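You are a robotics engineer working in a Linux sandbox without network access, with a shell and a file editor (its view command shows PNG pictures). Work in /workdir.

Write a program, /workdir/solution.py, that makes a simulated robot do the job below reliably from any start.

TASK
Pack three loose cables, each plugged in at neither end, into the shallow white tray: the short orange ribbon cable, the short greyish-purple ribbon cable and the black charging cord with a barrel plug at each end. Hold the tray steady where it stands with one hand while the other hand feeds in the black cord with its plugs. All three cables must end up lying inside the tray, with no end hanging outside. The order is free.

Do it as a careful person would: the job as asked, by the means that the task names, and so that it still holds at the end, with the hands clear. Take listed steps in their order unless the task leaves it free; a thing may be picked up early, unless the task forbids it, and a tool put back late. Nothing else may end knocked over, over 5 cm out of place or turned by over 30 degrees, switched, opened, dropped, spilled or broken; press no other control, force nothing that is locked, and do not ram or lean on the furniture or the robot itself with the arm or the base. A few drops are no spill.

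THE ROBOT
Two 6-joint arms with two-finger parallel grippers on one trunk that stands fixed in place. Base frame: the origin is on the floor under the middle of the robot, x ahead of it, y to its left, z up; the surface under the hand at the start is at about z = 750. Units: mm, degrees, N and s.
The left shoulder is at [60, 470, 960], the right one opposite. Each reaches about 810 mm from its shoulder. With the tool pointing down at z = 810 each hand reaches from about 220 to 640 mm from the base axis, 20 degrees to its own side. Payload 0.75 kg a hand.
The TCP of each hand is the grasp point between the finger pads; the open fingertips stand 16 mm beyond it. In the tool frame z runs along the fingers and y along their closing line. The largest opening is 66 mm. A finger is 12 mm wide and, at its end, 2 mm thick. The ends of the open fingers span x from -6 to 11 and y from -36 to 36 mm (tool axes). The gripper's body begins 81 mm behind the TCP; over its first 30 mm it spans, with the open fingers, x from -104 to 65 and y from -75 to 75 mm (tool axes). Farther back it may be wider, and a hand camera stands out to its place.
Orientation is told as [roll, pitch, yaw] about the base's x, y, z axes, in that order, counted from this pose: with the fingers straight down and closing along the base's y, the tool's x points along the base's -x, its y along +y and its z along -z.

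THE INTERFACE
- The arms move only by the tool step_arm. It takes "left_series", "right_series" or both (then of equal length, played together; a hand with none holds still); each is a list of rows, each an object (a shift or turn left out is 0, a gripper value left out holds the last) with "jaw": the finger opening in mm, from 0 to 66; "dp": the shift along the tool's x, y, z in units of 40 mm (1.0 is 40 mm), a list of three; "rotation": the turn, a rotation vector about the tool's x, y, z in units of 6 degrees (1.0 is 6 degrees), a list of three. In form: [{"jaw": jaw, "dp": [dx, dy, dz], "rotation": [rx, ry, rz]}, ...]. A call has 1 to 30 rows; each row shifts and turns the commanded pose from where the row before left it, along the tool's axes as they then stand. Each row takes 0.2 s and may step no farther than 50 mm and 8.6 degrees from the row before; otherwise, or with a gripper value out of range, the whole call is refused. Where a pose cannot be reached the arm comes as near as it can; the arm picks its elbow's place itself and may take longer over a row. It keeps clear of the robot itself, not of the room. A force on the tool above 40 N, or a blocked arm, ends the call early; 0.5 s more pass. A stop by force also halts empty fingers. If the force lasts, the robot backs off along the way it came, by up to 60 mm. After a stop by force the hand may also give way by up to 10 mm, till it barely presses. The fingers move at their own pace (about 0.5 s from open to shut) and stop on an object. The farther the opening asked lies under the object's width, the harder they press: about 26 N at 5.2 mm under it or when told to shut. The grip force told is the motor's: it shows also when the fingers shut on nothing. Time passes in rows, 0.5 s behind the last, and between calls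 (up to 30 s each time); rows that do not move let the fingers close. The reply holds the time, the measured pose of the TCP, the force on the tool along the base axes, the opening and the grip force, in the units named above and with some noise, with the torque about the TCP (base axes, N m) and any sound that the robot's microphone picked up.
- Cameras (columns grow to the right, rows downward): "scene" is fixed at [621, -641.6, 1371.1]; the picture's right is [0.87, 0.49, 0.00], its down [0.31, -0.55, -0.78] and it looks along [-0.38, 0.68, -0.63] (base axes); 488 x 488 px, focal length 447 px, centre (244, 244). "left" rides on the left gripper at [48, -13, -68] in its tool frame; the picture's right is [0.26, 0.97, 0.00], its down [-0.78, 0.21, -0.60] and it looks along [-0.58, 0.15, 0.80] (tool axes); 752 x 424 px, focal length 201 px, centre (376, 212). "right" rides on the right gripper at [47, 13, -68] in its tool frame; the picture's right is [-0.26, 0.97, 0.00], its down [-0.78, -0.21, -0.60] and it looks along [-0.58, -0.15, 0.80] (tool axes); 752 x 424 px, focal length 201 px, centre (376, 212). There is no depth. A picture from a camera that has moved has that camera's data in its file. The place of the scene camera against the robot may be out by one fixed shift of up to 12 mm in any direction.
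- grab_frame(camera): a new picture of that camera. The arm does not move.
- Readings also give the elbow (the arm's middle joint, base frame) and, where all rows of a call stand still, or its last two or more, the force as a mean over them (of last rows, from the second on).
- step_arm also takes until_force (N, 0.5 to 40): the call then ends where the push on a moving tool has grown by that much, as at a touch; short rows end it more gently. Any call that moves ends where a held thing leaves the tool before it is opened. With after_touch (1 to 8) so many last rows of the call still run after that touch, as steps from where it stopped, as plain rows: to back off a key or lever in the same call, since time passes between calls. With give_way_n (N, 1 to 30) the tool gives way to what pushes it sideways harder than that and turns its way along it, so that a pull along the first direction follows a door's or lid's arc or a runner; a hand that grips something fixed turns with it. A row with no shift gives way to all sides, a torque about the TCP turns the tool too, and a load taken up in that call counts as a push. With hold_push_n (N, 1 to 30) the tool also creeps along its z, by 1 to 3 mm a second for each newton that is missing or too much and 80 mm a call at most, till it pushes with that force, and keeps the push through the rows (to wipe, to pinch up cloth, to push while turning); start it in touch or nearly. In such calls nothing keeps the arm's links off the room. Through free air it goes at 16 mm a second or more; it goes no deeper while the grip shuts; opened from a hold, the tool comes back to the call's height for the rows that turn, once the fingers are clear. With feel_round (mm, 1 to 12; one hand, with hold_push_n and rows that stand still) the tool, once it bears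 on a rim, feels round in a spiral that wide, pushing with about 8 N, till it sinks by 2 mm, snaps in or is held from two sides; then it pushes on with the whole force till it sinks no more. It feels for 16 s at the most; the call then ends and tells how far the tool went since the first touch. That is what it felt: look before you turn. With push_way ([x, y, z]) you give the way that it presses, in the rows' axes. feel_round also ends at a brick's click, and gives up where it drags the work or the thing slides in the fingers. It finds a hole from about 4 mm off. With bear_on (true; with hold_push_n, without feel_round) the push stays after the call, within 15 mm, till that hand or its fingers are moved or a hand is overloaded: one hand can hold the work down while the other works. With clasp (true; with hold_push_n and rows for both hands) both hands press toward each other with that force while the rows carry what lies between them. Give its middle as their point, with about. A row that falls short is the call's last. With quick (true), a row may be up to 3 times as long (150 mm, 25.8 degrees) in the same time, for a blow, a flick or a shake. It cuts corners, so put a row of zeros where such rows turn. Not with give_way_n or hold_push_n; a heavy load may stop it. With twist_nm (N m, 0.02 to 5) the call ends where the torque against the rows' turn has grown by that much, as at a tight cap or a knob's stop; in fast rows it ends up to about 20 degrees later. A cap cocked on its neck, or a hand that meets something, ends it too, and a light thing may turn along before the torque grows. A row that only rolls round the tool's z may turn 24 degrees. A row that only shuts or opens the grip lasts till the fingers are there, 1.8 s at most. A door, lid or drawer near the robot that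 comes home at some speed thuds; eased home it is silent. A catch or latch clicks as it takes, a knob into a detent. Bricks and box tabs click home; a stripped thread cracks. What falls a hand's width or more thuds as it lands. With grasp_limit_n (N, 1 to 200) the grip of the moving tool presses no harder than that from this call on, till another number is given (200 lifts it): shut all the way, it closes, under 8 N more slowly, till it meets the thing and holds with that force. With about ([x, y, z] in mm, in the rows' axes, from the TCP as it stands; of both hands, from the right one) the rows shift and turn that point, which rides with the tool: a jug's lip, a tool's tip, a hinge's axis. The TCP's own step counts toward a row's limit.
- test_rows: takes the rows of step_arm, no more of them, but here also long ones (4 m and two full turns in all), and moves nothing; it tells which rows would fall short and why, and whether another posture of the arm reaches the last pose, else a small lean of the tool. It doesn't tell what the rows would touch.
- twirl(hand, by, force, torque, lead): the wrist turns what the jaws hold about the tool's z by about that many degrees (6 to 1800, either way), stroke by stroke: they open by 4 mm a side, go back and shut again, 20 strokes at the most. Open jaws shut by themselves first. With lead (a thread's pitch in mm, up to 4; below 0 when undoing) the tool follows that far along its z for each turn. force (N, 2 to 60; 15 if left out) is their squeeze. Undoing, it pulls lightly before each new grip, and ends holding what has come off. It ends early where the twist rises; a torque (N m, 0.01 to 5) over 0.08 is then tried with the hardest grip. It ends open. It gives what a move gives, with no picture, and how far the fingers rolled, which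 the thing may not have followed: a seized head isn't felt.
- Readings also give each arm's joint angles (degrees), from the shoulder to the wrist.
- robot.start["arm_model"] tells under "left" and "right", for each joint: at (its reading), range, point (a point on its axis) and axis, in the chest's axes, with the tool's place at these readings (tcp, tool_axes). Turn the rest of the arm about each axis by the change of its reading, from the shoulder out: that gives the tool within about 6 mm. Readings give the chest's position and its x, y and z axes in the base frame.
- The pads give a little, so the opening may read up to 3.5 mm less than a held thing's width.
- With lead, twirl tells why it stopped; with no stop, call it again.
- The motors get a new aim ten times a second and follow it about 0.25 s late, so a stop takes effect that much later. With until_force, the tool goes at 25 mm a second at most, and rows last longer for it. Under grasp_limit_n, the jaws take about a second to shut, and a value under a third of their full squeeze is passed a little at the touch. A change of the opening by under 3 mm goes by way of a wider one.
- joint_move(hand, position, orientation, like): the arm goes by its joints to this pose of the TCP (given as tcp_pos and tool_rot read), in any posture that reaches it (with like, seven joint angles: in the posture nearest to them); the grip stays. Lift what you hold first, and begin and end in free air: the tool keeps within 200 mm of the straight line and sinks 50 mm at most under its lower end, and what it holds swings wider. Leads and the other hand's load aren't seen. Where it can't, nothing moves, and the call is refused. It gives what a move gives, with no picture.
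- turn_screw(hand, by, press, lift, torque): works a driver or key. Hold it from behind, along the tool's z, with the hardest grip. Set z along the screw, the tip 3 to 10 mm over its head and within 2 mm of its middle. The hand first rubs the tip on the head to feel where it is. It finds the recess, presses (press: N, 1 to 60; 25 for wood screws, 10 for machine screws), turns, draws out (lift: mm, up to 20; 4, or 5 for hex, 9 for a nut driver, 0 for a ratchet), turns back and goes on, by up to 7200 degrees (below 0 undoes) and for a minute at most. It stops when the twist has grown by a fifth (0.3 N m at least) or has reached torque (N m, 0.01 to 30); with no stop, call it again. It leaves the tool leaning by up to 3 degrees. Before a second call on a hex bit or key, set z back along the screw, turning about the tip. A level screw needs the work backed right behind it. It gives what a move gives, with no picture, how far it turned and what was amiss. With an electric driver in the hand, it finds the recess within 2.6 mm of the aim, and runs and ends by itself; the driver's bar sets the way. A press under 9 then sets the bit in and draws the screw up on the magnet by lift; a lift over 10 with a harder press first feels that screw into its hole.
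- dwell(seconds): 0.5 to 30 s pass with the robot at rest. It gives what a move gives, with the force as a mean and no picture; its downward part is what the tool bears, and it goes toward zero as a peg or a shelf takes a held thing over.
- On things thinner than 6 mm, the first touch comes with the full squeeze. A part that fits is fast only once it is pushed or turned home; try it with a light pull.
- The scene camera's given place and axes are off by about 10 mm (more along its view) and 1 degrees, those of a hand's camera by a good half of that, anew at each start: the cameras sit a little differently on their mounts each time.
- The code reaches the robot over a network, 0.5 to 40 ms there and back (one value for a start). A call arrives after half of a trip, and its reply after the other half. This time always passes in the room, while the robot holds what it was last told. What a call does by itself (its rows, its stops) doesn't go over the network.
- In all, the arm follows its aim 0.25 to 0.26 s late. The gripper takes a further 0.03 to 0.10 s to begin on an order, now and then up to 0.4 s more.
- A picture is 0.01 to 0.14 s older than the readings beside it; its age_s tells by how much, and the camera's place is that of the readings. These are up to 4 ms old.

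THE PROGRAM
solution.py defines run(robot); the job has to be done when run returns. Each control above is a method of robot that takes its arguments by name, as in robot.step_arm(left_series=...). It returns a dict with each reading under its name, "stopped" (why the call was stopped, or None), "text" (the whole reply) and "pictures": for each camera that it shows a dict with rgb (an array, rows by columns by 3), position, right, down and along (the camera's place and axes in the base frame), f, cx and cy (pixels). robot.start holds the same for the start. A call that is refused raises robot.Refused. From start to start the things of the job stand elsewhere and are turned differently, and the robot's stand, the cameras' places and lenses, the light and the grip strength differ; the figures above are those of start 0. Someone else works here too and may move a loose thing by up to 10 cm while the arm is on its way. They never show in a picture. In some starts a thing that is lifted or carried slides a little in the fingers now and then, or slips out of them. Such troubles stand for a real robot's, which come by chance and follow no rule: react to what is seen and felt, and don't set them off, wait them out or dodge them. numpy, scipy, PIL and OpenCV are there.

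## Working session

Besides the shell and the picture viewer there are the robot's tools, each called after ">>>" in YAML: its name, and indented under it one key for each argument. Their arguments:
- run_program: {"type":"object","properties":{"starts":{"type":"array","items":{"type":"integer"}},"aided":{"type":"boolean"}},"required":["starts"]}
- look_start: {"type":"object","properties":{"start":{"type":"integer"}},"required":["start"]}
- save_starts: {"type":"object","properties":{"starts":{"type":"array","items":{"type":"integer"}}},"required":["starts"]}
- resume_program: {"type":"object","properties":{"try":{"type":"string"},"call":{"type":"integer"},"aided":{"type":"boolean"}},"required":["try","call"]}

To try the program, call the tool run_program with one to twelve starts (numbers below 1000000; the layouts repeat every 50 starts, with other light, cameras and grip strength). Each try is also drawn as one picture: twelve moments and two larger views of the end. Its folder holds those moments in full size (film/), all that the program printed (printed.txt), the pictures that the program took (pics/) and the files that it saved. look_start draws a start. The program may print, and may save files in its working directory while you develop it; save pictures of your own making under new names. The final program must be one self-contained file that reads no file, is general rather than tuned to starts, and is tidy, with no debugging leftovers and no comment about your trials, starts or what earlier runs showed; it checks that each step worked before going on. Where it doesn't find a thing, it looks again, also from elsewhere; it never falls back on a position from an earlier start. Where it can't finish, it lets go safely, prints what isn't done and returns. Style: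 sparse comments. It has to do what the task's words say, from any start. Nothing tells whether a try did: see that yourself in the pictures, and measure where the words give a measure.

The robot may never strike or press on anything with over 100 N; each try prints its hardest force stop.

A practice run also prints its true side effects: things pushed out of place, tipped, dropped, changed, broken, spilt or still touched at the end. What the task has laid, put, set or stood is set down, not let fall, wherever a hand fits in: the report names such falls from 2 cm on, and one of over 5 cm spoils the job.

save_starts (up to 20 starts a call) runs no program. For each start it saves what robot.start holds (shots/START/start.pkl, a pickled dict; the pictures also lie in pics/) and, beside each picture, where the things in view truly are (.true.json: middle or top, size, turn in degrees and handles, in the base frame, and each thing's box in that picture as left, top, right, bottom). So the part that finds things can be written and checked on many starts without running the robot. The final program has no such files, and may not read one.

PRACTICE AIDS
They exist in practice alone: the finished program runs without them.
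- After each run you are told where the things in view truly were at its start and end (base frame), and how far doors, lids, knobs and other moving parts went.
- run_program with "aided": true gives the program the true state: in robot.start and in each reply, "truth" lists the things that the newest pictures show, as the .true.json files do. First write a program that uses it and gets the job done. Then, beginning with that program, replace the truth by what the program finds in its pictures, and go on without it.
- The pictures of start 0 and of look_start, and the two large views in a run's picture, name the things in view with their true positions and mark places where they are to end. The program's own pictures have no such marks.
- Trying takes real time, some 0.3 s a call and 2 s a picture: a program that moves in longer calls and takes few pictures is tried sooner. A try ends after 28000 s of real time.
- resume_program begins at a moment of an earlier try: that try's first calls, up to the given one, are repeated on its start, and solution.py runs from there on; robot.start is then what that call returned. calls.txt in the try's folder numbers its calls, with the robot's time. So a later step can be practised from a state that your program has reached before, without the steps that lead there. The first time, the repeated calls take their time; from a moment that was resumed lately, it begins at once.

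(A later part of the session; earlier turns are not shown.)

```bash
cd /workdir; cat src/50_find.py src/55_trace.py src/58_scene.py
```

```text
class Tray:
    HALF = np.array([75.0, 55.0])
    WALL = 2.5
    ROUND = 8.0
    RIM = TABLE + 20

    def __init__(self, x, y, yaw):
        self.centre, self.yaw = np.array([x, y, TABLE]), yaw
        self.axes = way(yaw + np.array([0, 90]))

    def local(self, points):
        return (np.asarray(points)[..., :2] - self.centre[:2]) @ self.axes[:, :2].T

    def world(self, local, z=TABLE):
        return self.centre + np.asarray(local) @ self.axes + (z - TABLE) * UP

    def outside(self, points):
        """Signed distance from the outer outline."""
        d = np.abs(self.local(points)) - (self.HALF - self.ROUND)
        return norm(np.maximum(d, 0)) + np.minimum(d.max(-1), 0) - self.ROUND

    def finger_gap(self, p, R, jaw):
        """How far fingers at these poses keep from the walls, all inside or all outside."""
        points = p + finger_edges(jaw) @ np.swapaxes(R, -1, -2)
        depth, above = self.outside(points), points[..., 2] - self.RIM
        return np.maximum(np.maximum(depth, above).min(-1), np.maximum(-depth - self.WALL, above).min(-1))

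    def sides(self, grow, z):
        """Points along the four straight sides, moved out by grow."""
        t = np.linspace(-0.85, 0.85, 24)[:, None]
        return np.vstack([self.world(s * (self.HALF + grow) * n + t * self.HALF * n[::-1], z)
                          for n in np.eye(2) for s in (-1, 1)])


def sharpness(view, points):
    """How well a view resolves the table at these points."""
    rays = view.eye - points
    return np.minimum(1.0, (280 * rays[..., 2] / (rays ** 2).sum(-1)).clip(0) ** 3)


def fuse(views, images, grid, z, tray=None):
    """Weighted sum of the views' images on a level, the sum of the weights and that of their squares."""
    points = grid.points(z)
    coarse = cv2.resize(points, None, fx=0.2, fy=0.2, interpolation=cv2.INTER_AREA)
    walls = tray is not None and z < Tray.RIM
    depth = tray.outside(points) if walls else None
    total, weight, squares = np.zeros((3,) + points.shape[:2], np.float32)
    for view, image in zip(views, images):
        flat = view.flatten(image, grid, z)
        seen = np.isfinite(flat)
        if walls:
            at_rim = tray.outside(points + (view.eye - points) * (Tray.RIM - z) / (view.eye[2] - z))
            seen &= np.where(depth < -1, at_rim < -Tray.WALL - 0.5, at_rim > 0.5)
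        w = cv2.resize(sharpness(view, coarse).astype(np.float32), grid.size) * seen
        total += w * np.nan_to_num(flat)
        weight += w
        squares += w * w
    return total, weight, squares


def greyness(view):
    top = view.rgb.max(2)
    colour = (top - view.rgb.min(2)) / (top + 1)
    return np.clip((0.33 - colour) / 0.14, 0, 1) * np.clip((top - 35) / 30, 0, 1)


def find_tray(views, low=(170, -350), high=(640, 520)):
    """A grey rectangle of the tray's size amid colour, then its rim's exact place."""
    grid = Grid(low, high, 3.0)
    total, weight, _ = fuse(views, [v.masked(greyness(v)) for v in views], grid, TABLE + 10)
    grey = (total - 0.5 * weight) / (weight + 0.03)
    patch = Grid((-120, -120), (123, 123), 3.0).points(0)
    best = (0.6, None)
    for yaw in range(0, 180, 4):
        depth = Tray(0, 0, yaw).outside(patch)
        edge, ring = (depth < -3) & (depth > -30), (depth > 5) & (depth < 22)
        kernel = (0.7 * edge / edge.sum() + 0.3 * (depth < 0) / (depth < 0).sum() - ring / ring.sum())
        fit = cv2.filter2D(grey, -1, kernel.astype(np.float32), borderType=cv2.BORDER_CONSTANT)
        _, top, _, cell = cv2.minMaxLoc(fit)
        if top > best[0]:
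            best = (top, Tray(*grid.world(cell), yaw))
    return None if best[1] is None else fit_rim(views, best[1])


def fit_rim(views, tray):
    """Moves the tray's outline onto the bright line of its rim; None if that doesn't show."""
    views = sorted(views, key=lambda v: -sharpness(v, tray.centre))[:8]
    images = [v.masked(cv2.GaussianBlur(np.log(v.rgb.min(2) + 12), (0, 0), 0.6)) for v in views]
    for reach in (7, 4, 3):
        shifts = np.arange(-reach - 3, reach + 3.01, 0.25)
        points = np.array([tray.sides(s - Tray.WALL / 2, Tray.RIM) for s in shifts])
        weights = np.array([sharpness(v, points[0]) for v in views])[:, None]
        profiles = np.array([v.sample(image, points) for v, image in zip(views, images)])
        ridge = 2 * profiles[:, 12:-12] - profiles[:, :-24] - profiles[:, 24:]
        weights = weights * np.isfinite(ridge).all(1, keepdims=True)
        ridge = (np.nan_to_num(ridge).clip(-1, 1) * weights).sum(0) / (weights.sum(0) + 0.1)
        ridge = ridge.reshape(len(ridge), 16, 6).mean(2)
        moves, strength = shifts[12:-12][ridge.argmax(0)], ridge.max(0).clip(0, 0.4)
        middles = [tray.sides(g - Tray.WALL / 2, Tray.RIM).reshape(16, 6, 3).mean(1) for g in (0, 1)]
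        rim = middles[0] + moves[:, None] * (middles[1] - middles[0])
        start = np.r_[tray.centre[:2], tray.yaw]
        fit = least_squares(lambda x: np.r_[(Tray(*x).outside(rim) + Tray.WALL / 2) * strength / 0.4,
                                            0.02 * (x - start)], start, loss='cauchy', f_scale=0.7)
        tray = Tray(*fit.x)
    on_rim = (np.abs(tray.outside(rim) + Tray.WALL / 2) < 1.5) & (strength > 0.12)
    return tray if on_rim.sum() >= 8 and on_rim.reshape(2, 8).sum(1).min() >= 2 else None


def darkness(view):
    """Black lines, allowing for how they fade with distance, and black plugs."""
    top = cv2.GaussianBlur(view.rgb.max(2), (0, 0), 0.6)
    close, wide = (cv2.morphologyEx(top, cv2.MORPH_CLOSE, disc(r)) for r in (4, 8))
    around = np.minimum(close, cv2.medianBlur(top.astype(np.uint8), 13) + 4.0)
    line = (around - top) / np.maximum(around - 22, 45) / np.clip(165 * view.nearness(), 0.45, 0.78)
    return np.maximum((line - 0.35) / 0.55, (0.42 - (top + 4) / (wide + 4)) / 0.18).clip(0, 1)


def orangeness(view):
    """Thin things that are redder than the wood."""
    r, g, b = np.moveaxis(cv2.GaussianBlur(np.log(view.rgb + 12), (0, 0), 1.0), -1, 0)
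    red, wood = r - g, (r - b > 0.4) & view.free
    usual = np.median(red[wood]) if wood.any() else 0.3
    around = np.maximum(cv2.morphologyEx(red, cv2.MORPH_OPEN, disc(9)), usual - 0.03)
    lit = np.clip((r - np.log(55)) / 0.4, 0, 1)
    return np.clip((red - around - 0.05) / 0.2, 0, 1) * lit


def purpleness(view):
    """Thin bluish-grey things, darker than their ground but not black; they stand out less on grey than on wood."""
    r, g, b = np.moveaxis(cv2.GaussianBlur(np.log(view.rgb + 12), (0, 0), 1.0), -1, 0)
    ground = cv2.morphologyEx(b - r, cv2.MORPH_OPEN, disc(7))
    warmth = (-ground).clip(0, 0.8)
    blue = (b - r - ground) / (0.11 + 0.55 * warmth)
    dim_red, dim_blue = (cv2.morphologyEx(c, cv2.MORPH_CLOSE, disc(7)) - c for c in (r, b))
    return (np.clip((blue - 0.2) / 0.8, 0, 1) * np.clip((0.35 - (g - r)) / 0.15, 0, 1)
            * np.clip(dim_red / 0.25, 0, 1) * np.clip((0.8 - 0.7 * warmth - dim_blue) / 0.15, 0, 1))


def woodiness(view):
    r, g, b = np.moveaxis(view.rgb, -1, 0)
    return ((r > g) & (r > 1.12 * b) & (r > 40)).astype(np.float32)


def matness(view):
    r, g, b = np.moveaxis(view.rgb, -1, 0)
    return ((g > 1.5 * r) & (g > 50)).astype(np.float32)


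def grounds(views, grid, tray):
    """Where the table shows wood, with the tray on it, and where it shows a mat."""
    masks = []
    for kind in (woodiness, matness):
        total, weight = fuse(views, [v.masked(kind(v)) for v in views], grid, TABLE, tray)[:2]
        masks.append(total > 0.6 * weight + 1e-6)
    return masks[0] | (tray.outside(grid.points(0)) < 5), masks[1]


def plain(mask, grid):
    """A ground without its edges, the thin things on it filled in."""
    return cv2.erode(cv2.dilate(mask.astype(np.uint8), disc(int(15 / grid.step))), disc(int(21 / grid.step))) > 0


class Field:
    """How well all views agree on a kind of thing, at each place above plain ground."""
    UNSEEN = 0.15

    def __init__(self, views, kind, low, high, tray, step=1.5, top=54.0):
        self.views, self.grid, self.rise = views, Grid(low, high, step), 2 * step
        images = [v.masked(np.sqrt(kind(v))) for v in views]
        self.levels = np.arange(TABLE + 1.5, TABLE + top, self.rise)
        total, self.weight, squares = np.moveaxis([fuse(views, images, self.grid, z, tray) for z in self.levels], 1, 0)
        value = ((total + 0.05 * self.UNSEEN ** 0.5) / (self.weight + 0.05)) ** 2
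        witnesses = self.weight ** 2 / (squares + 1e-9)
        value = np.minimum(value, 0.32 + 1.5 * (witnesses - 1).clip(0))
        wood, mat = grounds(views, self.grid, tray)
        heights = self.levels[:, None, None]
        over_plain = np.where(heights < TABLE + 7, plain(wood, self.grid) | plain(mat, self.grid),
                              plain(wood | mat, self.grid))
        self.depth = tray.outside(self.grid.points(0))
        wall = (np.abs(self.depth + Tray.WALL / 2) < 2.5) & (heights < Tray.RIM)
        afloat = heights - TABLE - 10 - 26 * np.clip(1.2 - self.depth / 75, 0, 1)
        value = value * np.clip(1 - afloat / 25, 0, 1)
        self.value = np.where(over_plain & ~wall, value, np.minimum(value, self.UNSEEN))

    def at(self, points, volume=None):
        cells = self.grid.cells(points)
        levels = (points[..., 2] - self.levels[0]) / self.rise
        return ndimage.map_coordinates(self.value if volume is None else volume,
                                       [levels, cells[..., 1], cells[..., 0]], order=1)


STRIDE = 4.0


def extend(field, path, longest, bend, level):
    """The best smooth continuation of a path along the field's ridge, by beam search."""
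    swerves = np.array([(a, b) for a in np.linspace(-bend, bend, 7) for b in (-bend / 2, 0, bend / 2)])
    prices = 0.25 * ((swerves / bend) ** 2).sum(1)
    paths, scores = path[None], np.zeros(1)
    best = (0.0, path)
    while paths.shape[1] * STRIDE < longest and scores[0] > best[0] - 2.5:
        last = unit(paths[:, -1] - paths[:, -2])
        pitch = np.radians(np.clip(0.9 * np.degrees(np.arcsin(last[:, 2:])) + swerves[:, 1], -65, 65))[..., None]
        steps = way(heading(last)[:, None] + swerves[:, 0]) * np.cos(pitch) + UP * np.sin(pitch)
        ends = paths[:, -1:] + STRIDE * steps
        ends[..., 2] = ends[..., 2].clip(TABLE + 2, field.levels[-1])
        found = field.at(ends) - level - 0.0015 * (ends[..., 2] - TABLE)
        totals = scores[:, None] + found - prices - 0.4 * steps[..., 2] ** 2
        rows, columns = np.unravel_index(np.argsort(-totals, None)[:700], totals.shape)
        ends, totals, found = ends[rows, columns], totals[rows, columns], found[rows, columns]
        if paths.shape[1] > 4:
            apart = paths[rows, :-3] - ends[:, None]
            sight = unit(sum(sharpness(v, ends[0]) * unit(v.eye - ends[0]) for v in field.views))
            nearest = norm(apart - 0.93 * (apart @ sight)[..., None] * sight).min(1)
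            totals = totals - (np.maximum(found, 0) + 0.1) * np.clip((5.0 - nearest) / 1.5, 0, 1)
        order = np.argsort(-totals)
        keys = np.c_[np.round(ends / [1.5, 1.5, 2.5]), np.round(heading(ends - paths[rows, -1]) / 20)][order]
        keep = order[np.sort(np.unique(keys, axis=0, return_index=True)[1])][:120]
        paths, scores = np.concatenate([paths[rows[keep]], ends[keep, None]], 1), totals[keep]
        if scores[0] > best[0]:
            best = (scores[0], paths[0])
    return best


def traces(field, longest, bend, level=0.25, count=4, where=True):
    """Cables in the field as (score, points), the best first."""
    flat, levels = (field.value * where).max(0), (field.value * where).argmax(0)
    seeds = cv2.GaussianBlur(flat * field.weight.min(0).clip(0, 1), (0, 0), 1.0) * (flat > level + 0.1)
    places = field.grid.points(0)
    found = []
    for _ in range(count):
        row, column = np.unravel_index(seeds.argmax(), seeds.shape)
        if seeds[row, column] <= 0:
            break
        seed = at_height(places[row, column], field.levels[levels[row, column]])
        rays = way(np.arange(0, 180, 10))
        along = rays[field.at(seed + np.arange(-10, 11, 2)[:, None, None] * rays).sum(0).argmax()]
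        path = extend(field, np.array([seed - STRIDE * along, seed]), longest, bend, level)[1]
        path = extend(field, path[::-1], longest, bend, level)[1]
        found.append(((field.at(path) - level).sum(), path))
        near = cKDTree(path[:, :2]).query(places[..., :2], distance_upper_bound=12)[0]
        seeds = seeds * np.isinf(near)
    return sorted(found, key=lambda f: -f[0])


class Cable:
    def __init__(self, name, kind, length, bend, least):
        self.name, self.kind, self.length, self.bend, self.least = name, kind, length, bend, least
        self.points, self.sure = None, None


def with_ends(points, reach):
    """The points, carried on straight and level beyond both ends."""
    t = np.arange(STRIDE, reach + 1, STRIDE)[:, None]
    k = min(3, len(points) - 1)
    first, last = (p[0] + t * way(heading(p[0] - p[k])) for p in (points, points[::-1]))
    return np.vstack([first[::-1], points, last])


def about(points, margin):
    """A few points that cover these and a margin round them."""
    picks = points[np.linspace(0, len(points) - 1, 7).astype(int)]
    return np.vstack([at_height(p, TABLE + 8) + margin * way(np.arange(4) * 90.0 + 25 * i)
                      for i, p in enumerate(picks)])


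def is_well_seen(views, points):
    shares = np.array([np.nan_to_num(v.sample(v.free.astype(np.float32), points)) * sharpness(v, points)
                       for v in views])
    return len(views) > 1 and np.sort(shares, 0)[-2].min() > 0.07


class Scene:
    """What is known of the tray and the cables, and the looking that renews it."""

    def __init__(self, rig):
        self.rig = rig
        self.cord = Cable('the black cord', darkness, 430, 32, 390)
        self.orange = Cable('the orange ribbon', orangeness, 140, 40, 90)
        self.purple = Cable('the purple ribbon', purpleness, 140, 40, 70)
        self.cables = [self.cord, self.orange, self.purple]
        self.ground = Grid((120, -700), (680, 900), 4.0)
        self.tray, self.wood = None, None
        self.holding = False

    def take_stock(self, views):
        self.tray = find_tray(views)
        for y in (150, 350, -100):
            self.tray = self.tray or find_tray(self.look(ring((350, y), 150)))
        if self.tray is None:
            raise Trouble('the tray is not in sight')
        wood = plain(grounds(views, self.ground, self.tray)[0], self.ground)
        self.wood = self.ground.step * (ndimage.distance_transform_edt(wood) - ndimage.distance_transform_edt(~wood)) + 6
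        rough = [self.trace(cable, views, np.array([(230, -480, 0), (580, 520, 0)]), 2.0) for cable in self.cables]
        for cable, (points, whole) in zip(self.cables, rough):
            if not whole:
                self.find(cable, points)

    def room_at(self, points):
        """How far points lie within the bare part of the table."""
        cells = self.ground.cells(points)
        return ndimage.map_coordinates(self.wood, [cells[..., 1], cells[..., 0]], order=1, cval=-99)

    def look(self, points):
        rig = self.rig
        arm = rig.left if self.holding or points[:, 1].mean() > -10 else rig.right
        if not self.holding:
            rig.park(rig.other(arm))
        return watch(rig, arm, points)

    def see_tray(self, also=np.zeros((0, 3))):
        views = []
        for radius in (90, 200, 260):
            views += self.look(np.vstack([ring(self.tray.centre, radius), also]))
            tray = fit_rim(views, self.tray) or find_tray(views)
            if tray:
                self.tray = tray
                return views
        raise Trouble('the tray is not in sight')

    def field(self, cable, views, region, step=1.5):
        return Field(views, cable.kind, region.min(0) - 60, region.max(0) + 60, self.tray, step, 81 / step)

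    def trace(self, cable, views, region, step=1.5):
        """The likeliest piece of a cable, and whether it was noted: as lying in the tray, or as seen from end to end."""
        field = self.field(cable, views, region, step)
        found = [p for score, p in traces(field, 1.1 * cable.length, cable.bend)
                 if score > 3 and self.room_at(p).max() > -70]
        if not found:
            return None, False
        points = found[0]
        ends = with_ends(points, 16)[[0, -1]]
        within = (ends[:, :2] > region.min(0)[:2] - 55).all() and (ends[:, :2] < region.max(0)[:2] + 55).all()
        whole = len(points) * STRIDE >= cable.least and within and is_well_seen(views, ends + 6 * UP)
        if whole or (self.tray.outside(points).max() < -2 and len(points) * STRIDE > 0.35 * cable.least):
            cable.points, cable.sure, whole = points, field.at(points), True
        return points, whole

    def find(self, cable, *guesses):
        """Looks for a cable near each of these sets of points, then farther off, then all over the table."""
        places = [about(near, margin) for margin in (25, 120) for near in guesses if near is not None]
        places += [ring((340, y), 150) for y in (150, -130, 430, -400, 680)]
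        views, region, follows = [], places[0], 2
        while places:
            place = places.pop(0)
            views += self.see_tray() if self.tray.outside(place).max() < 25 else self.look(place)
            region = np.vstack([region, place])
            points, whole = self.trace(cable, views, region)
            if whole:
                return
            if points is not None and follows and len(points) * STRIDE > 0.3 * cable.least:
                places.insert(0, about(with_ends(points, 40), 25))
                follows -= 1
        raise Trouble('%s is not in sight' % cable.name)

    def is_in(self, cable):
        return self.tray.outside(cable.points).max() < -2

    def others(self, cable):
        return np.vstack([with_ends(c.points, 8 if c is self.cord else 20) for c in self.cables if c is not cable])

    def is_unchanged(self, view, cable=None, points=None):
        """Whether one picture agrees with where the tray, and these points of a cable, were last seen."""
        top = view.rgb.max(2)
        coloured = view.masked((top - view.rgb.min(2) > 0.36 * top) & (top > 55))
        for side in self.tray.sides(-9, Tray.RIM).reshape(4, -1, 3):
            found = view.sample(coloured, side)
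            found = found[np.isfinite(found) & (sharpness(view, side) > 0.02)]
            if len(found) > 12 and found.mean() > 0.7:
                return False
        if cable is None:
            return True
        found = view.sample(view.masked(cv2.dilate(cable.kind(view), disc(7))), points)
        found = found[np.isfinite(found)]
        return len(found) < 4 or found.mean() > 0.3

    def stray(self, cable, views, region, ceiling):
        """The longest run of a cable that is outside the tray, on its rim or above the ceiling."""
        field, tray = self.field(cable, views, region), self.tray
        best = (0.9, None)
        where = (field.depth > -3) | (field.levels > ceiling)[:, None, None]
        for _, points in traces(field, 1.1 * cable.length, cable.bend, count=5, where=where):
            depth, sure = tray.outside(points), field.at(points)
            loose = len(points) * STRIDE > 44 and np.median(self.room_at(points)) > 5
            if depth.min() > 2 and not loose:
                continue
            excess = np.maximum(depth + 3, points[:, 2] - ceiling)
            runs, count = ndimage.label(ndimage.binary_closing(np.pad(excess > 0, 2), [1, 1, 1])[2:-2])
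            for run in (np.flatnonzero(runs == k + 1) for k in range(count)):
                score = ((sure[run] - 0.33).clip(0) * np.where(depth[run] > -3, 1, 0.35)).sum()
                if score > best[0]:
                    best = (score, Stray(cable, points, sure, excess, run[0], run[-1]))
        return best[1]


Stray = namedtuple('Stray', 'cable points sure excess first last')
```

```bash
cd /workdir; cat src/60_carry.py src/65_hold.py src/90_run.py dev/dump.py; cat dev/mk.sh
```

```text
def glide(marks):
    """Points and headings in small steps through marks of (point, heading)."""
    marks = np.array([np.r_[p, h] for p, h in marks])
    steps = [marks[:1]]
    for a, b in zip(marks[:-1], marks[1:]):
        n = int(max(norm(b[:3] - a[:3]) / 22, abs(b[3] - a[3]) / 18)) + 1
        steps.append(a + np.linspace(0, 1, n + 1)[1:, None] * (b - a))
    steps = np.vstack(steps)
    return steps[:, :3], steps[:, 3]


class Carry:
    """A way to pinch a cable at the first mark and take it along the others."""

    def __init__(self, rig, arm, tray, marks, jaw=17.0):
        self.rig, self.arm, self.jaw = rig, arm, jaw
        self.points, headings = glide(marks)
        plans = [rig.plan(arm, self.points, headings + flip, jaw, tray) + (headings + flip,) for flip in (0, 180)]
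        self.cost, self.leans, self.yaws = min(plans, key=lambda plan: plan[0])

    def pose(self, i):
        """The fingertips' pose, raised by as much as a leaning finger's corner dips."""
        R = leaning(self.leans[i], self.yaws[i])
        return self.points[i] + UP * max(3 * R[2, 0], -8 * R[2, 0]), R

    def hover(self):
        p, R = self.pose(0)
        over = p - R[:, 2] * max(35, (Tray.RIM + 35 - p[2]) / -R[2, 2])
        self.rig.travel(self.arm, self.rig.joints(self.arm, over, R), jaw=self.jaw, wait=1)

    def pinch(self):
        """Shuts the fingers on the cable; the pads swallow a thin one, so it shows only in a light grip."""
        rig, arm = self.rig, self.arm
        p, R = self.pose(0)
        rig.slide(arm, p - 14 * R[:, 2])
        rig.settle(arm)
        rig.slide(arm, p - 2.5 * R[:, 2], speed=5, free=False)
        rig.sink(arm, p[2])
        rig.jaws(arm, 0, wait=1, grasp_limit_n=200)
        if arm.width < 0.7 or arm.width > 8:
            rig.slide(arm, arm.goal()[0] + 7 * UP, speed=7, free=False)
        if arm.width < 0.7:
            rig.jaws(arm, 0, wait=1, grasp_limit_n=4)
            empty = arm.width < 0.35
            rig.jaws(arm, 0, wait=0, grasp_limit_n=200)
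            if empty:
                raise Trouble('the fingers shut on nothing')

    def take(self, steps):
        self.arm.bias = np.zeros(6)
        path = [self.rig.joints(self.arm, *self.pose(i)) for i in steps]
        self.rig.play({self.arm: path}, 14.0, free=False)

    def set_down(self, z):
        self.rig.sink(self.arm, z + self.pose(-1)[0][2] - self.points[-1][2])


def easiest(options, make, tries=10, enough=4.0):
    """The best carry among options of (cost, ...), trying the cheapest first."""
    best, total = None, np.inf
    options = sorted(options, key=lambda option: option[0])
    for i, option in enumerate(options[:6 * tries]):
        if option[0] >= total or (best is not None and (i >= tries or best.cost < enough)):
            break
        carry = make(*option[1:])
        if option[0] + carry.cost < total:
            best, total = carry, option[0] + carry.cost
    return best


def hold_poses(tray):
    """Poses that hold the rim, as (cost, point, axes, pinches): a pinch along a wall, or fingers laid across it."""
    poses = []
    for normal in np.vstack([np.eye(2), -np.eye(2)]):
        along = np.array([-normal[1], normal[0]])
        half, out = abs(along @ tray.HALF), tray.yaw + heading(normal)
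        for t in np.linspace(-half + 28, half - 28, int(half / 14)):
            place = tray.world(normal * (tray.HALF - tray.WALL / 2) + t * along, tray.RIM)
            for tilt in range(-55, 56, 5):
                for yaw in (out + 90, out - 90):
                    R = leaning(tilt * way(out + 90)[:2], yaw)
                    poses.append((0.0, place - UP * (9 - max(3 * R[2, 0], -8 * R[2, 0])), R, True))
        for t in (-half + 14, -half + 30, 0, half - 30, half - 14):
            place = tray.world(normal * tray.HALF + t * along, tray.RIM)
            for swing in range(-45, 46, 15):
                for tilt in (42, 48, 54):
                    R = leaning(tilt * way(out + swing)[:2], out + swing + 180)
                    R = R if R[2, 0] < 0 else R * [-1, -1, 1]
                    if t * swing >= 0:
                        poses.append((2.0 + (swing / 60) ** 2, place - R @ [11.5, 0, -12], R, False))
        corner = tray.world((normal + along) * (tray.HALF - 0.3 * tray.ROUND), tray.RIM)
        for swing in range(-15, 106, 15):
            for tilt in (48, 54, 58):
                R = leaning(tilt * way(out + swing)[:2], out + swing + 180)
                R = R if R[2, 0] < 0 else R * [-1, -1, 1]
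                poses.append((2.5 + ((swing - 45) / 60) ** 2, corner - R @ [10, 0, -7], R, False))
    return poses


def best_holds(rig, tray, cable, doubt):
    """Hold poses for the right hand, in the order of the room that they leave the left hand and a loose cable."""
    poses = hold_poses(tray)
    base, p, R, pinches = map(np.array, zip(*poses))
    q, cost = rig.awkwardness(rig.right, p, R, 10, (np.full((1, 3), 9e3), np.zeros(1)))
    wrists = p[:, None] - R[:, None, :, 2] * np.array([0, 50, 100])[:, None]
    near = cKDTree(cable[:, :2]).query(wrists[..., :2])[0].min(1)
    cost = base + 0.7 * cost + 6 * np.maximum(0, 1 - near / 80) + [doubt(point) for point in p]
    ring = tray.world([(0, 0), (0, 0), (35, 18), (35, -18), (-35, 18), (-35, -18)], TABLE + 8)
    leans, yaws = LEANS[::5], np.arange(0, 360, 60)
    turns = leaning(np.tile(leans, (len(yaws), 1)), np.repeat(yaws, len(leans)))
    points, turns = np.repeat(ring, len(turns), 0), np.tile(turns, (len(ring), 1, 1))
    holds = []
    for i in np.argsort(cost):
        if np.isinf(cost[i]) or (holds and cost[i] > min(h[0] for h in holds)):
            break
        room = rig.awkwardness(rig.left, points, turns, 12, rig.obstacle(rig.left, q[i]))[1]
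        room = (room.reshape(-1, len(leans)) + (norm(leans) / 35) ** 2).min(1).clip(max=6).mean()
        holds.append((cost[i] + room, p[i], R[i], pinches[i]))
    return [h[1:] for h in sorted(holds, key=lambda h: h[0])]


def run(robot):
    job = Job(robot)
    try:
        undone = job.work()
        print('Not wholly in the tray: ' + ', '.join(undone) if undone else 'All three cables lie in the tray.')
    except (Trouble, robot.Refused) as trouble:
        print('The cables are not all packed:', trouble)
    finally:
        for step in (job.free_hands, job.unhold, lambda: job.rig.park(job.right), lambda: job.rig.park(job.left)):
            with suppress(Trouble, robot.Refused):
                step()


import pickle, time
np.set_printoptions(precision=1, suppress=True, linewidth=200)
def dump(name, rig, views, **extra):
    out=[]
    for v in views:
        d={k:x for k,x in v.__dict__.items() if k in ('K','q','jaw','other_q','other_jaw','on_tool')}
        d['rgb']=v.rgb.astype(np.uint8); d['hand']=v.arm.hand; out.append(d)
    st=dict(rig.robot.start); st['pictures']={c:{k:x for k,x in p.items() if k!='rgb'} for c,p in st['pictures'].items()}
    pickle.dump(dict(start=st,views=out,cal=[(a.offset,a.mount) for a in rig.arms],**extra),open(name,'wb'))
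def load(name):
    D=pickle.load(open(name,'rb'))
    class R: start=D['start']
    rig=Rig(R)
    for a,(o,m) in zip(rig.arms,D['cal']): a.offset,a.mount=o,m
    V=[]
    for d in D['views']:
        v=View.__new__(View); v.__dict__.update(d); v.rgb=v.rgb.astype(np.float32)
        v.arm=rig.left if d['hand']=='left' else rig.right; v.other=rig.other(v.arm)
        v.place(v.arm.offset,v.arm.mount); v.mask_arms(); V.append(v)
    return rig,V,D
import os
def quick_start(robot):
    n=int(os.getcwd().split('start')[-1].split('_')[0]); f=f'/workdir/cal/{n}.pkl'
    rig=Rig(robot)
    if not os.path.exists(f): dump(f,rig,survey(rig))
    r2,V,D=load(f)
    for a,(o,m) in zip(rig.arms,D['cal']): a.offset,a.mount=o,m
    return n,rig,V[:16]
def mosaic(V,g,z=753):
    st=0;W=0
    for v in V:
        f=np.dstack([v.flatten(v.masked(v.rgb[...,k]),g,z) for k in range(3)])
        d=g.points(z)-v.eye; w=((-d[...,2]/norm(d))**6/norm(d)**2*np.isfinite(f[...,0]))**3
        st=st+np.nan_to_num(f)*w[...,None];W=W+w
    return np.ascontiguousarray((st/(W[...,None]+1e-40))[:,:,::-1].astype(np.uint8))
COUNT=[0]
def show(V,c,r,paths=(),tray=None,text='',marks=None,z=756):
    g=Grid(np.array(c[:2])-r,np.array(c[:2])+r,r/200); im=mosaic(V,g,z)
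    def px(p): x,y=g.cells(p); return int(round(399-y)),int(round(399-x))
    im=np.ascontiguousarray(im[:400,:400].transpose(1,0,2)[::-1,::-1])
    if tray is not None:
        for p in tray.sides(-2.5,750): cv2.circle(im,px(p),0,(255,0,255),-1)
    for P,col in zip(paths,((0,255,0),(255,255,0),(0,0,255))):
        if P is None: continue
        for p in P[::2]: cv2.circle(im,px(p),1,col,-1)
        for p in P[::10]: cv2.putText(im,'%d'%(p[2]-750),(px(p)[0]+5,px(p)[1]),0,0.4,(0,255,255),1)
    if marks is not None:
        for p,h in zip(*marks): cv2.arrowedLine(im,px(p),px(p+8*way(h)),(255,0,0),1,tipLength=0.3)
    cv2.putText(im,text,(3,392),0,0.45,(255,255,255),1)
    cv2.imwrite('m%02d.png'%COUNT[0],im); COUNT[0]+=1
_send=Rig.send
def _logged(self,rows,**o):
    ok=False
    try:
        _send(self,rows,**o); ok=True
    finally:
      with open('moves.txt','a') as f:
        for a in rows:
            p=a.pose()[0]; g=a.goal()[0]
            print(LAST.get('calls'),a.hand[0],len(rows[a]),'goal',g,'err',p-g,'F',a.force,'w',a.width,o or '','' if ok else 'STOP',file=f)
Rig.send=_logged
LAST={'calls':0,'clock':0}
class Counted:
    def __init__(s,r): s.r=r; s.start=r.start; s.Refused=r.Refused
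    def __getattr__(s,k):
        def f(**a):
            LAST['calls']+=1; r=getattr(s.r,k)(**a); LAST['clock']=r.get('clock',LAST['clock'])
            if r.get('stopped'): print('TEXT',r['text'][:400])
            if 'truth' in r: LAST['truth']=r['truth']
            return r
        return f
import glob
def stage(job,name,stray=None):
    sc=job.scene
    st=dict(job.rig.robot.start); st['pictures']={c:{k:x for k,x in p.items() if k!='rgb'} for c,p in st['pictures'].items()}
    D=dict(start=st,arms=[a.__dict__ for a in job.rig.arms],tray=(*sc.tray.centre[:2],sc.tray.yaw),wood=sc.wood,holding=sc.holding,
        cables=[(c.points,c.sure) for c in sc.cables],clock=LAST['clock'],calls=LAST['calls'],name=name,
        stray=stray and (sc.cables.index(stray.cable),)+tuple(stray[1:]))
    pickle.dump(D,open('stage_%d_%s.pkl'%(LAST['calls'],name),'wb'))
def restore(job,D):
    sc=job.scene
    for a,d in zip(job.rig.arms,D['arms']): a.__dict__.update(d)
    sc.tray,sc.wood,sc.holding=Tray(*D['tray']),D['wood'],D['holding']
    for c,(p,s) in zip(sc.cables,D['cables']): c.points,c.sure=p,s
    return D['stray'] and Stray(sc.cables[D['stray'][0]],*D['stray'][1:])
def hooks():
    _field=Scene.field
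    def field(self,cable,views,region,step=1.5):
        LAST['V'],LAST['region']=views,region
        return _field(self,cable,views,region,step)
    Scene.field=field
    def pic(sc,P,text,close=False):
        R=LAST['region']; c=(R.min(0)+R.max(0))/2; r=(R.max(0)-R.min(0))[:2].max()/2+30
        if close and (P is None or norm(P-sc.tray.centre).max()<125): c,r=sc.tray.centre,125
        if len(LAST['V'])<16: dump('v%02d.pkl'%COUNT[0],sc.rig,LAST['V'],c=at_height(c,750),r=r,region=R,tray=(*sc.tray.centre[:2],sc.tray.yaw))
        show(LAST['V'],c,r,[P],sc.tray,'%d '%LAST['calls']+text)
    _trace=Scene.trace
    def trace(self,cable,views,region,step=1.5):
        P,w=_trace(self,cable,views,region,step)
        if not w: log('m%02d'%COUNT[0],'NOT WHOLE',cable.name[4:10],None if P is None else len(P)*4)
        if (step<2 and views is not LAST['job'].views) or not w: pic(self,P,'%s %s %s'%(cable.name[4:10],None if P is None else len(P)*4,w))
        return P,w
    Scene.trace=trace
    _next=Job.next_stray
    def nxt(self,*a):
        s=_next(self,*a)
        t='no stray' if s is None else '%s %d..%d/%d e%.0f'%(s.cable.name[4:10],s.first,s.last,len(s.points),s.excess[s.first:s.last+1].max())
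        log('m%02d'%COUNT[0],t,'tray',self.scene.tray.centre[:2],'%.0f'%self.scene.tray.yaw); pic(self.scene,None if s is None else s.points,t,True); return s
    Job.next_stray=nxt
    _grasp=Job.grasp
    def grasp(self,carry,cable,*a):
        if carry is not None: log(LAST['step'],cable.name[4:10],carry.arm.hand[0],'cost %.1f'%carry.cost,carry.points[0],carry.points[-1][:2],'yaw %.0f %+.0f'%(carry.yaws[0],carry.yaws[-1]-carry.yaws[0]),carry.leans[0],carry.leans[-1])
        return _grasp(self,carry,cable,*a)
    Job.grasp=grasp
    def wrapped(name):
        f=getattr(Job,name)
        def g(self,*a):
            LAST['step']=name
            if name in ('feed','hold','fetch','stow','untangle'): stage(self,name,a[0] if name in ('feed','hold') else None)
            r=f(self,*a)
            if name=='hold': log('hold',self.right.pose()[0],'w',self.right.width,'lean %.0f'%np.degrees(np.arccos(-self.right.pose()[1][2,2])))
            return r
        setattr(Job,name,g)
    for name in ('feed','hold','fetch','stow','untangle','wind_in','tuck_in'): wrapped(name)
_print=print
def log(*a):
    with open('log.txt','a') as f: _print(LAST['calls'],'%.0fs'%LAST['clock'],*a,file=f)
def print(*a,**k):
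    if not k and os.path.exists('moves.txt'): log(*a)
    _print(*a,**k)
_survey=survey; _run=run; _Job=Job
def run(robot):
    global survey, Job
    hooks(); robot=Counted(robot); n=int(os.getcwd().split('start')[-1].split('_')[0]); clock=robot.start.get('clock',0)
    if clock>1:
        for f in sorted(glob.glob('/workdir/runs/*_start%d/stage_*.pkl'%n)+glob.glob('/workdir/runs/*_start%d_*/stage_*.pkl'%n))[::-1]:
            D=pickle.load(open(f,'rb'))
            if abs(D['clock']-clock)<0.35: break
        else: raise RuntimeError('no stage at %s'%clock)
        now=robot.start; robot.start=D['start']; job=Job(robot); stray=restore(job,D); LAST['calls']=D['calls']
        for a in job.rig.arms: a.read(now)
        survey=lambda rig: None; job.scene.take_stock=lambda V: None; LAST['job']=job
        if D['name']=='feed':
            job.feed_cord(stray); job.unhold(); job.next_stray(); print([c.name for c in job.missing()]); job.rig.park(job.left); return
    else:
        job=Job(robot); LAST['job']=job; f=f'/workdir/cal/{n}.pkl'
        def survey(rig):
            if not os.path.exists(f):
                V=_survey(rig); dump(f,rig,V); return V
            r2,V,D=load(f)
            for a,(o,m) in zip(rig.arms,D['cal']): a.offset,a.mount=o,m
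            return V[-16:]
    Job=lambda robot: job
    _run(robot)
#!/bin/bash
cd /workdir; cat src/*.py dev/dump.py "$@" > solution.py; python -c "import solution"
```

```bash
cd /workdir; cat src/70_job.py
```

```text
FLOOR = TABLE + 2
CARRY = TABLE + 44


def pinch_spots(points, sure, others, jaw=17.0):
    """Each point's heading, and the cost of doubt and of other strands that the fingers would meet there."""
    n = np.arange(len(points))
    headings = heading(points[np.minimum(n + 2, n[-1])] - points[np.maximum(n - 2, 0)])
    costs = 8 * (0.55 - ndimage.minimum_filter1d(sure, 3)).clip(0)
    for strands, price in ((points, 0.7), (others, 2.5)):
        d = strands - points[:, None]
        along, across = (np.abs((d * way(headings + a)[:, None]).sum(-1)) for a in (0, 90))
        met = np.clip((13 - along) / 4, 0, 1) * np.clip((jaw / 2 + 9 - across) / 4, 0, 1) * (d[..., 2] > -16)
        if strands is points:
            met = met * (np.abs(n[:, None] - n) > 4)
        costs += price * met.max(1, initial=0)
    return headings, costs


def plug_of(points):
    """Where to pinch the plug at the first point, and its heading."""
    k = min(5, len(points) - 1)
    return (points[k // 2] + points[(k + 1) // 2]) / 2, heading(points[0] - points[k])


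class Job:
    def __init__(self, robot):
        self.rig = Rig(robot)
        self.scene = Scene(self.rig)
        self.left, self.right = self.rig.arms
        self.misses, self.last_hand, self.flattened, self.views = [], None, 0, []

    def level_under(self, point):
        """How deep the fingertips go to pinch a cable at this point."""
        depth = self.scene.tray.outside(point)
        return at_height(point, max(FLOOR if depth < 0 else TABLE, point[2] - 8))

    def doubt(self, point):
        """Keeps the fingers from trying again where they have failed."""
        return 3.0 * sum(norm((point - miss)[:2]) < 9 for miss in self.misses)

    def carry(self, arm, marks):
        return Carry(self.rig, arm, self.scene.tray, marks)

    def grasp(self, carry, cable, points):
        if carry is None:
            raise Trouble('there is no way to take hold of %s' % cable.name)
        carry.hover()
        near = points[norm((points - carry.points[0])[:, :2]) < 22]
        if not self.scene.is_unchanged(self.rig.snap(carry.arm), cable, near):
            raise Trouble('something has been moved')
        self.misses.append(carry.points[0])
        carry.pinch()
        self.last_hand = carry.arm

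    def move(self, carry, cable, points, down_to):
        """Takes a cable along a carry and sets it down; the hand ends open and clear."""
        self.grasp(carry, cable, points)
        carry.take(range(1, len(carry.points)))
        carry.set_down(down_to)
        self.rig.let_go(carry.arm)
        self.misses.pop()

    def attempt(self, step, *arguments):
        """Runs a step; where it goes wrong, sets down what is held and frees the hands."""
        try:
            return step(*arguments)
        except Trouble as trouble:
            print('Setback:', trouble)
            self.free_hands()

    def shift(self, step, cable, *arguments):
        """Attempts a step that moves a cable, then looks where that has got to."""
        self.last_hand = None
        expected = self.attempt(step, *arguments)
        if expected is None:
            if self.last_hand is not None:
                expected = np.vstack([cable.points, self.last_hand.pose()[0]])
            self.scene.see_tray()
        self.scene.find(cable, expected, cable.points)

    def free_hands(self):
        for arm in self.rig.arms:
            if arm.pose()[0][2] < TABLE + 50 and not (arm is self.right and self.scene.holding):
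                if 0.4 < arm.width < 11:
                    with suppress(Trouble):
                        self.rig.sink(arm, FLOOR + 4)
                self.rig.let_go(arm)

    def hazard(self, line):
        """The cost of leading the fingers along a line near or beyond the edge of the bare table."""
        return 5 * (max(0, 1 - self.scene.room_at(line).min(initial=99) / 30)) ** 2

    def lanes(self):
        """Ways on bare table past the tray to its left, as (cost, corners)."""
        tray = self.scene.tray
        outline = tray.sides(2, TABLE)
        (near, right, _), (far, left, _) = outline.min(0), outline.max(0)
        lanes = []
        for gap in (20, 28, 36, 46):
            for x in (near - gap, far + gap):
                for end in (240, 270, 300, 330, 360):
                    corners = np.array([(x, right - 30, 0), (x, left + 20, 0), (end, left + 170, 0),
                                        (end, tray.centre[1] + 505, 0)]) + (TABLE + 12) * UP
                    cost = (self.hazard(resample(corners, 10)) + (46 - gap) / 15 + abs(end - x) / 150
                            + abs(end - 310) / 100 + max(0, 215 - x) / 10)
                    lanes.append((cost, corners))
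        return sorted(lanes, key=lambda lane: lane[0])

    def drag(self, points, corners):
        """The cost and the marks of leading the plug at the first point through corners."""
        p, h = plug_of(points)
        p = self.level_under(p)
        marks = [(p, h), (at_height(p, max(p[2], corners[0][2])), h)]
        for a, b in zip([marks[-1][0]] + list(corners[:-1]), corners):
            h += wrap(heading(b - a) - h)
            marks += [(a + (b - a) * min(0.9, 45 / norm(b - a)), h), (b, h)]
        line = resample(np.array([p for p, _ in marks[1:]]), 10)
        if self.scene.tray.outside(line[3:]).min(initial=99) < 14:
            return np.inf, marks
        return len(line) / 15 + self.hazard(line[6:]) + np.ptp([h for _, h in marks]) / 200 + self.doubt(p), marks

    def is_tangled(self, ribbon):
        if self.scene.is_in(ribbon):
            return False
        return cKDTree(self.scene.cord.points[:, :2]).query(with_ends(ribbon.points, 20)[:, :2])[0].min() < 8

    def untangle(self, ribbon):
        """The left hand pins the ribbon while the right one draws the cord clear of it."""
        scene, cord = self.scene, self.scene.cord.points
        headings, costs = pinch_spots(ribbon.points, ribbon.sure, scene.others(ribbon))
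        room = cKDTree(cord[:, :2]).query(ribbon.points[:, :2])[0].clip(max=30)
        options = [(costs[i] + self.doubt(p) + (30 - room[i]) / 20, [(self.level_under(p), headings[i])] * 2)
                   for i, p in list(enumerate(ribbon.points))[2:-2]]
        self.rig.park(self.right)
        self.grasp(easiest(options, lambda marks: self.carry(self.left, marks)), ribbon, ribbon.points)
        self.misses.pop()
        middle = ribbon.points.mean(0)
        options = [self.drag(points, [np.array([x, middle[1] - 530, TABLE + 10])])
                   for points in (cord, cord[::-1]) for x in (270, 320, 370)]
        carry = easiest(options, lambda marks: self.carry(self.right, marks))
        self.move(carry, scene.cord, cord, TABLE + 1.5)
        self.rig.let_go(self.left)
        return self.trailing(carry)

    @staticmethod
    def trailing(carry):
        """Where a cord lies that was dragged along a carry."""
        return resample(carry.points[::-1], 10)[:44]

    def stow(self, ribbon):
        """Lays a ribbon in the tray in the shape that it has."""
        tray, points = self.scene.tray, ribbon.points
        shape, others = with_ends(points, 22), self.scene.others(ribbon)
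        headings, costs = pinch_spots(points, ribbon.sure, others)
        places = tray.world([(x, y) for x in range(-48, 49, 8) for y in range(-24, 25, 8)])
        taken = cKDTree(others[:, :2])
        options = []
        for i in range(2, len(points) - 2, 2):
            hang = (norm(shape - points[i]).max() / 60) ** 2 + ((i - len(points) / 2) * STRIDE / 50) ** 2
            for spin in range(-150, 181, 30):
                laid = (shape - points[i]) @ turn(np.radians(spin) * UP).T + places[:, None]
                margin = -tray.outside(laid).max(1)
                crowd = np.maximum(0, 1 - taken.query(laid[..., :2])[0] / 20).mean(1)
                fit = np.maximum(0, (20 - margin) / 9) ** 2 + 4 * crowd - np.abs(tray.local(laid.mean(1))[:, 0]) / 50
                options.append((costs[i] + self.doubt(points[i]) + hang + fit.min() + abs(spin) / 300,
                                i, spin, places[fit.argmin()]))

        def make(i, spin, place):
            p, h = self.level_under(points[i]), headings[i]
            return self.carry(self.left, [(p, h), (at_height(p, CARRY), h), (at_height(place, CARRY), h + spin),
                                          (at_height(place, FLOOR + 8), h + spin)])
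        self.rig.park(self.right)
        self.move(easiest(options, make), ribbon, points, FLOOR + 1.5)
        return ring(tray.centre, 40)

    def fetch(self):
        """Drags the cord round the tray to the left hand's side; the right hand brings it within reach first."""
        cord, lanes = self.scene.cord, self.lanes()
        ends = (cord.points, cord.points[::-1])
        options = []
        for points in ends:
            for price, corners in lanes[:12]:
                for skip in (0, 1, 2, 3):
                    if skip == 3 or corners[skip][1] > points[0][1] - 40:
                        cost, marks = self.drag(points, corners[skip:])
                        options.append((cost + price + 3 * skip * (points[0][1] < corners[max(skip - 1, 0)][1] - 40), marks))
                        break
        self.rig.park(self.right)
        carry = easiest(options, lambda marks: self.carry(self.left, marks), enough=9)
        if carry is None:
            entry = lanes[0][1][0]
            spots = [np.array([x, min(entry[1] - 20, 0), TABLE + 10]) for x in (300, 350, 400)]
            options = [(cost + abs(spot[0] - entry[0]) / 200, marks) for points in ends for spot in spots
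                       for cost, marks in [self.drag(points, [spot])]]
            self.rig.park(self.left)
            carry = easiest(options, lambda marks: self.carry(self.right, marks))
        self.move(carry, cord, cord.points, TABLE + 1.5)
        path = self.trailing(carry)
        return path if len(path) > 40 else np.vstack([path, cord.points[::4]])

    def hold(self, stray):
        """The right hand pinches a wall of the tray, or bears on its rim where that is out of reach."""
        rig, arm = self.rig, self.right
        rig.park(self.left)
        holds = best_holds(rig, self.scene.tray, stray.points[stray.first:stray.last + 1], self.doubt)
        if not holds:
            raise Trouble('the right hand does not reach the tray')
        p, R, pinches = holds[0]
        rig.travel(arm, rig.joints(arm, p + 50 * unit(UP - R[:, 2]), R), jaw=22 if pinches else 0, wait=1)
        if not self.scene.is_unchanged(rig.snap(arm)):
            raise Trouble('the tray has been moved')
        self.misses.append(p)
        rig.slide(arm, p + 18 * UP)
        rig.settle(arm)
        rig.slide(arm, p + (0 if pinches else 3) * UP, speed=5, free=False)
        if pinches:
            rig.sink(arm, p[2] + 1)
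            rig.jaws(arm, 0, wait=4, grasp_limit_n=8)
            self.scene.holding = arm.width > 1
            rig.jaws(arm, 0, wait=0, grasp_limit_n=200)
        else:
            heights = [99, 99]
            while len(heights) < 12 and heights[-1] > p[2] - 6 - 999 * (len(heights) < 3) and not self.scene.holding:
                rig.slide(arm, arm.goal()[0] - 2.5 * UP, speed=4, free=False)
                heights.append(arm.pose()[0][2])
                self.scene.holding = heights[-3] - heights[-1] < 1.5 and abs(heights[-1] - p[2]) < 5
        if not self.scene.holding:
            raise Trouble('the right hand has missed the rim')
        self.misses.pop()

    def unhold(self):
        if self.scene.holding:
            self.rig.let_go(self.right, 14 * (self.right.width > 0.8))
            self.scene.holding = False

    def wind_in(self, cable, tail, loose):
        """Rolls the tail, which begins with its free end, into a loop in the tray."""
        tray = self.scene.tray
        p, h = plug_of(tail)
        p = self.level_under(p)
        line = heading(tray.centre - tail[-1 if not loose else 0])
        headings = np.unwrap(heading(tail[:-3] - tail[3:])[::-1], period=360)
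        curl = wrap(headings[0] - line) + headings[-1] - headings[0]
        slack = 170 if loose else run_length(tail)[-1] - norm(tail[-1] - tray.centre) + 30
        wanted, radius = np.clip(np.degrees(slack / 28), 60, 400), np.clip(slack / 8, 12, 26)
        options = []
        for sense in (1, -1):
            for total in np.clip(wanted - sense * curl, 0, 325) * np.array([1, 0.88, 0.75, 0.6, 0.4]):
                for beyond in (70, 35, 0) if loose else (0,):
                    cost = abs(wanted - sense * curl - total) / 40 + loose * (70 - beyond) / 50
                    options.append((cost, sense, total, beyond))

        def make(sense, total, beyond):
            start = p + radius * way(h + sense * 90)
            marks = [(p, h), (at_height(p, CARRY), h)]
            if loose:
                start = tray.centre + beyond * way(line)
            for t in np.linspace(0, 1, 13):
                a = h + sense * total * t
                hub = start + (tray.centre - start) * min(1, t / 0.85)
                marks.append((at_height(hub + radius * way(a - sense * 90), CARRY - 12 * t ** 3), a))
            marks.append((at_height(marks[-1][0], FLOOR + 12), marks[-1][1]))
            return self.carry(self.left, marks)
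        self.move(easiest(options, make, enough=8), cable, tail, FLOOR + 3)

    def tuck_in(self, stray):
        """Lifts a bight over the rim by its apex."""
        tray, points = self.scene.tray, stray.points
        depth = tray.outside(points)
        headings, costs = pinch_spots(points, stray.sure, np.zeros((0, 3)))
        costs += (stray.excess[stray.first:stray.last + 1].max() - stray.excess) / 5
        costs += 4 * (self.scene.room_at(points) < 6) * (depth > 0)
        most = max(0, depth[stray.first:stray.last + 1].max())
        inset = np.maximum(tray.HALF - 30 - most / 2, 0)
        options = []
        for i in range(max(stray.first - 3, 1), min(stray.last + 4, len(points) - 1)):
            place = tray.world(np.clip(tray.local(points[i]), -inset, inset))
            for spin in (0,) if most < 30 else (-170, 170, -120, 120):
                options.append((costs[i] + self.doubt(points[i]) + (most >= 30) * (170 - abs(spin)) / 50,
                                i, spin, place))

        def make(i, spin, place):
            p, h = self.level_under(points[i]), headings[i]
            return self.carry(self.left, [(p, h), (at_height(p, CARRY - 6), h), (at_height(place, CARRY - 6), h + spin),
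                                          (at_height(place, FLOOR + 12), h + spin)])
        self.move(easiest(options, make), stray.cable, points, FLOOR + 3)

    def feed(self, stray):
        tray, points = self.scene.tray, stray.points
        ends = [(tail, tray.outside(tail[0])) for tail, free in
                ((points[:stray.last + 1], stray.first == 0), (points[stray.first:][::-1], stray.last == len(points) - 1))
                if free and len(tail) > 5]
        if len(ends) == 2 and len(points) * STRIDE > 330:
            self.wind_in(stray.cable, min(ends, key=lambda end: end[1])[0][:60], True)
        elif ends and max(end[1] for end in ends) > 10:
            self.wind_in(stray.cable, max(ends, key=lambda end: end[1])[0], False)
        else:
            self.tuck_in(stray)
        return True

    def next_stray(self, known=None):
        """Looks at the tray, and at these points of a cable outside it, for what is still to be brought in."""
        scene = self.scene
        near = [] if known is None else known[norm(known - scene.tray.centre) < 330]
        also = about(near, 15) if len(near) else np.zeros((0, 3))
        self.views = views = scene.see_tray(also)
        region = np.vstack([ring(scene.tray.centre, 130), also])
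        ceiling = Tray.RIM + (6 if self.flattened < 3 else 99)
        for _ in range(3):
            stray = next(filter(None, (scene.stray(cable, views, region, ceiling) for cable in scene.cables)), None)
            if stray is None:
                return None
            ends = with_ends(stray.points, 28)[[0, -1]]
            unsure = [end for end in ends if scene.tray.outside(end) > 25 and not is_well_seen(views, end[None])
                      or ((end < region.min(0) - 50) | (end > region.max(0) + 50))[:2].any()]
            if not unsure:
                break
            views += scene.look(ring(unsure[0], 70))
            region = np.vstack([region, ring(unsure[0], 120)])
        self.flattened += scene.tray.outside(stray.points[stray.first:stray.last + 1]).max() < -3
        return stray

    def pack_ribbon(self, ribbon):
        scene = self.scene
        for _ in range(8):
            if scene.is_in(ribbon):
                return
            if self.is_tangled(ribbon):
                self.shift(self.untangle, scene.cord, ribbon)
                scene.find(ribbon, ribbon.points)
            else:
                self.shift(self.stow, ribbon, ribbon)
        if not scene.is_in(ribbon):
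            raise Trouble('%s is not in the tray' % ribbon.name)

    def fetch_cord(self):
        """Brings the cord to the left hand's side; gives what is to be fed in."""
        cord = self.scene.cord
        for _ in range(8):
            depth = self.scene.tray.outside(cord.points)
            if depth.min() < -3:
                return self.next_stray(cord.points)
            if cord.points[:, 1].min() > self.scene.tray.centre[1]:
                return Stray(cord, cord.points, cord.sure, depth, 0, len(depth) - 1)
            self.shift(self.fetch, cord)
        raise Trouble('the black cord could not be brought to the tray')

    def hold_tray(self, stray):
        for _ in range(5):
            self.attempt(self.hold, stray)
            if self.scene.holding:
                return
            self.scene.see_tray()
        raise Trouble('the tray could not be held')

    def feed_cord(self, stray):
        """Brings in one stray after the other, till none is left or the left hand gets no further."""
        failures = 0
        for _ in range(12):
            failures = 0 if self.attempt(self.feed, stray) else failures + 1
            run = stray.points[stray.first:stray.last + 1]
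            stray = self.next_stray(run if failures or len(run) > 70 else None)
            if stray is None or failures > 2:
                return

    def missing(self):
        """The cables that the last look does not show in the tray."""
        scene = self.scene
        region = ring(scene.tray.centre, 60)
        return [c for c in scene.cables if not (scene.trace(c, self.views, region)[1] and scene.is_in(c))]

    def work(self):
        """Does the job; gives the names of the cables that are not in the tray at the end."""
        scene, stray = self.scene, None
        scene.take_stock(survey(self.rig))
        for _ in range(4):
            if stray is None:
                for ribbon in (scene.purple, scene.orange):
                    self.attempt(self.pack_ribbon, ribbon)
                stray = self.attempt(self.fetch_cord)
            if stray is not None:
                self.hold_tray(stray)
                self.attempt(self.feed_cord, stray)
                self.unhold()
            stray = self.next_stray()
            undone = [stray.cable] if stray else self.missing()
            if not undone:
                break
            for cable in [] if stray else undone:
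                self.attempt(scene.find, cable, cable.points)
        return [cable.name for cable in undone]
```

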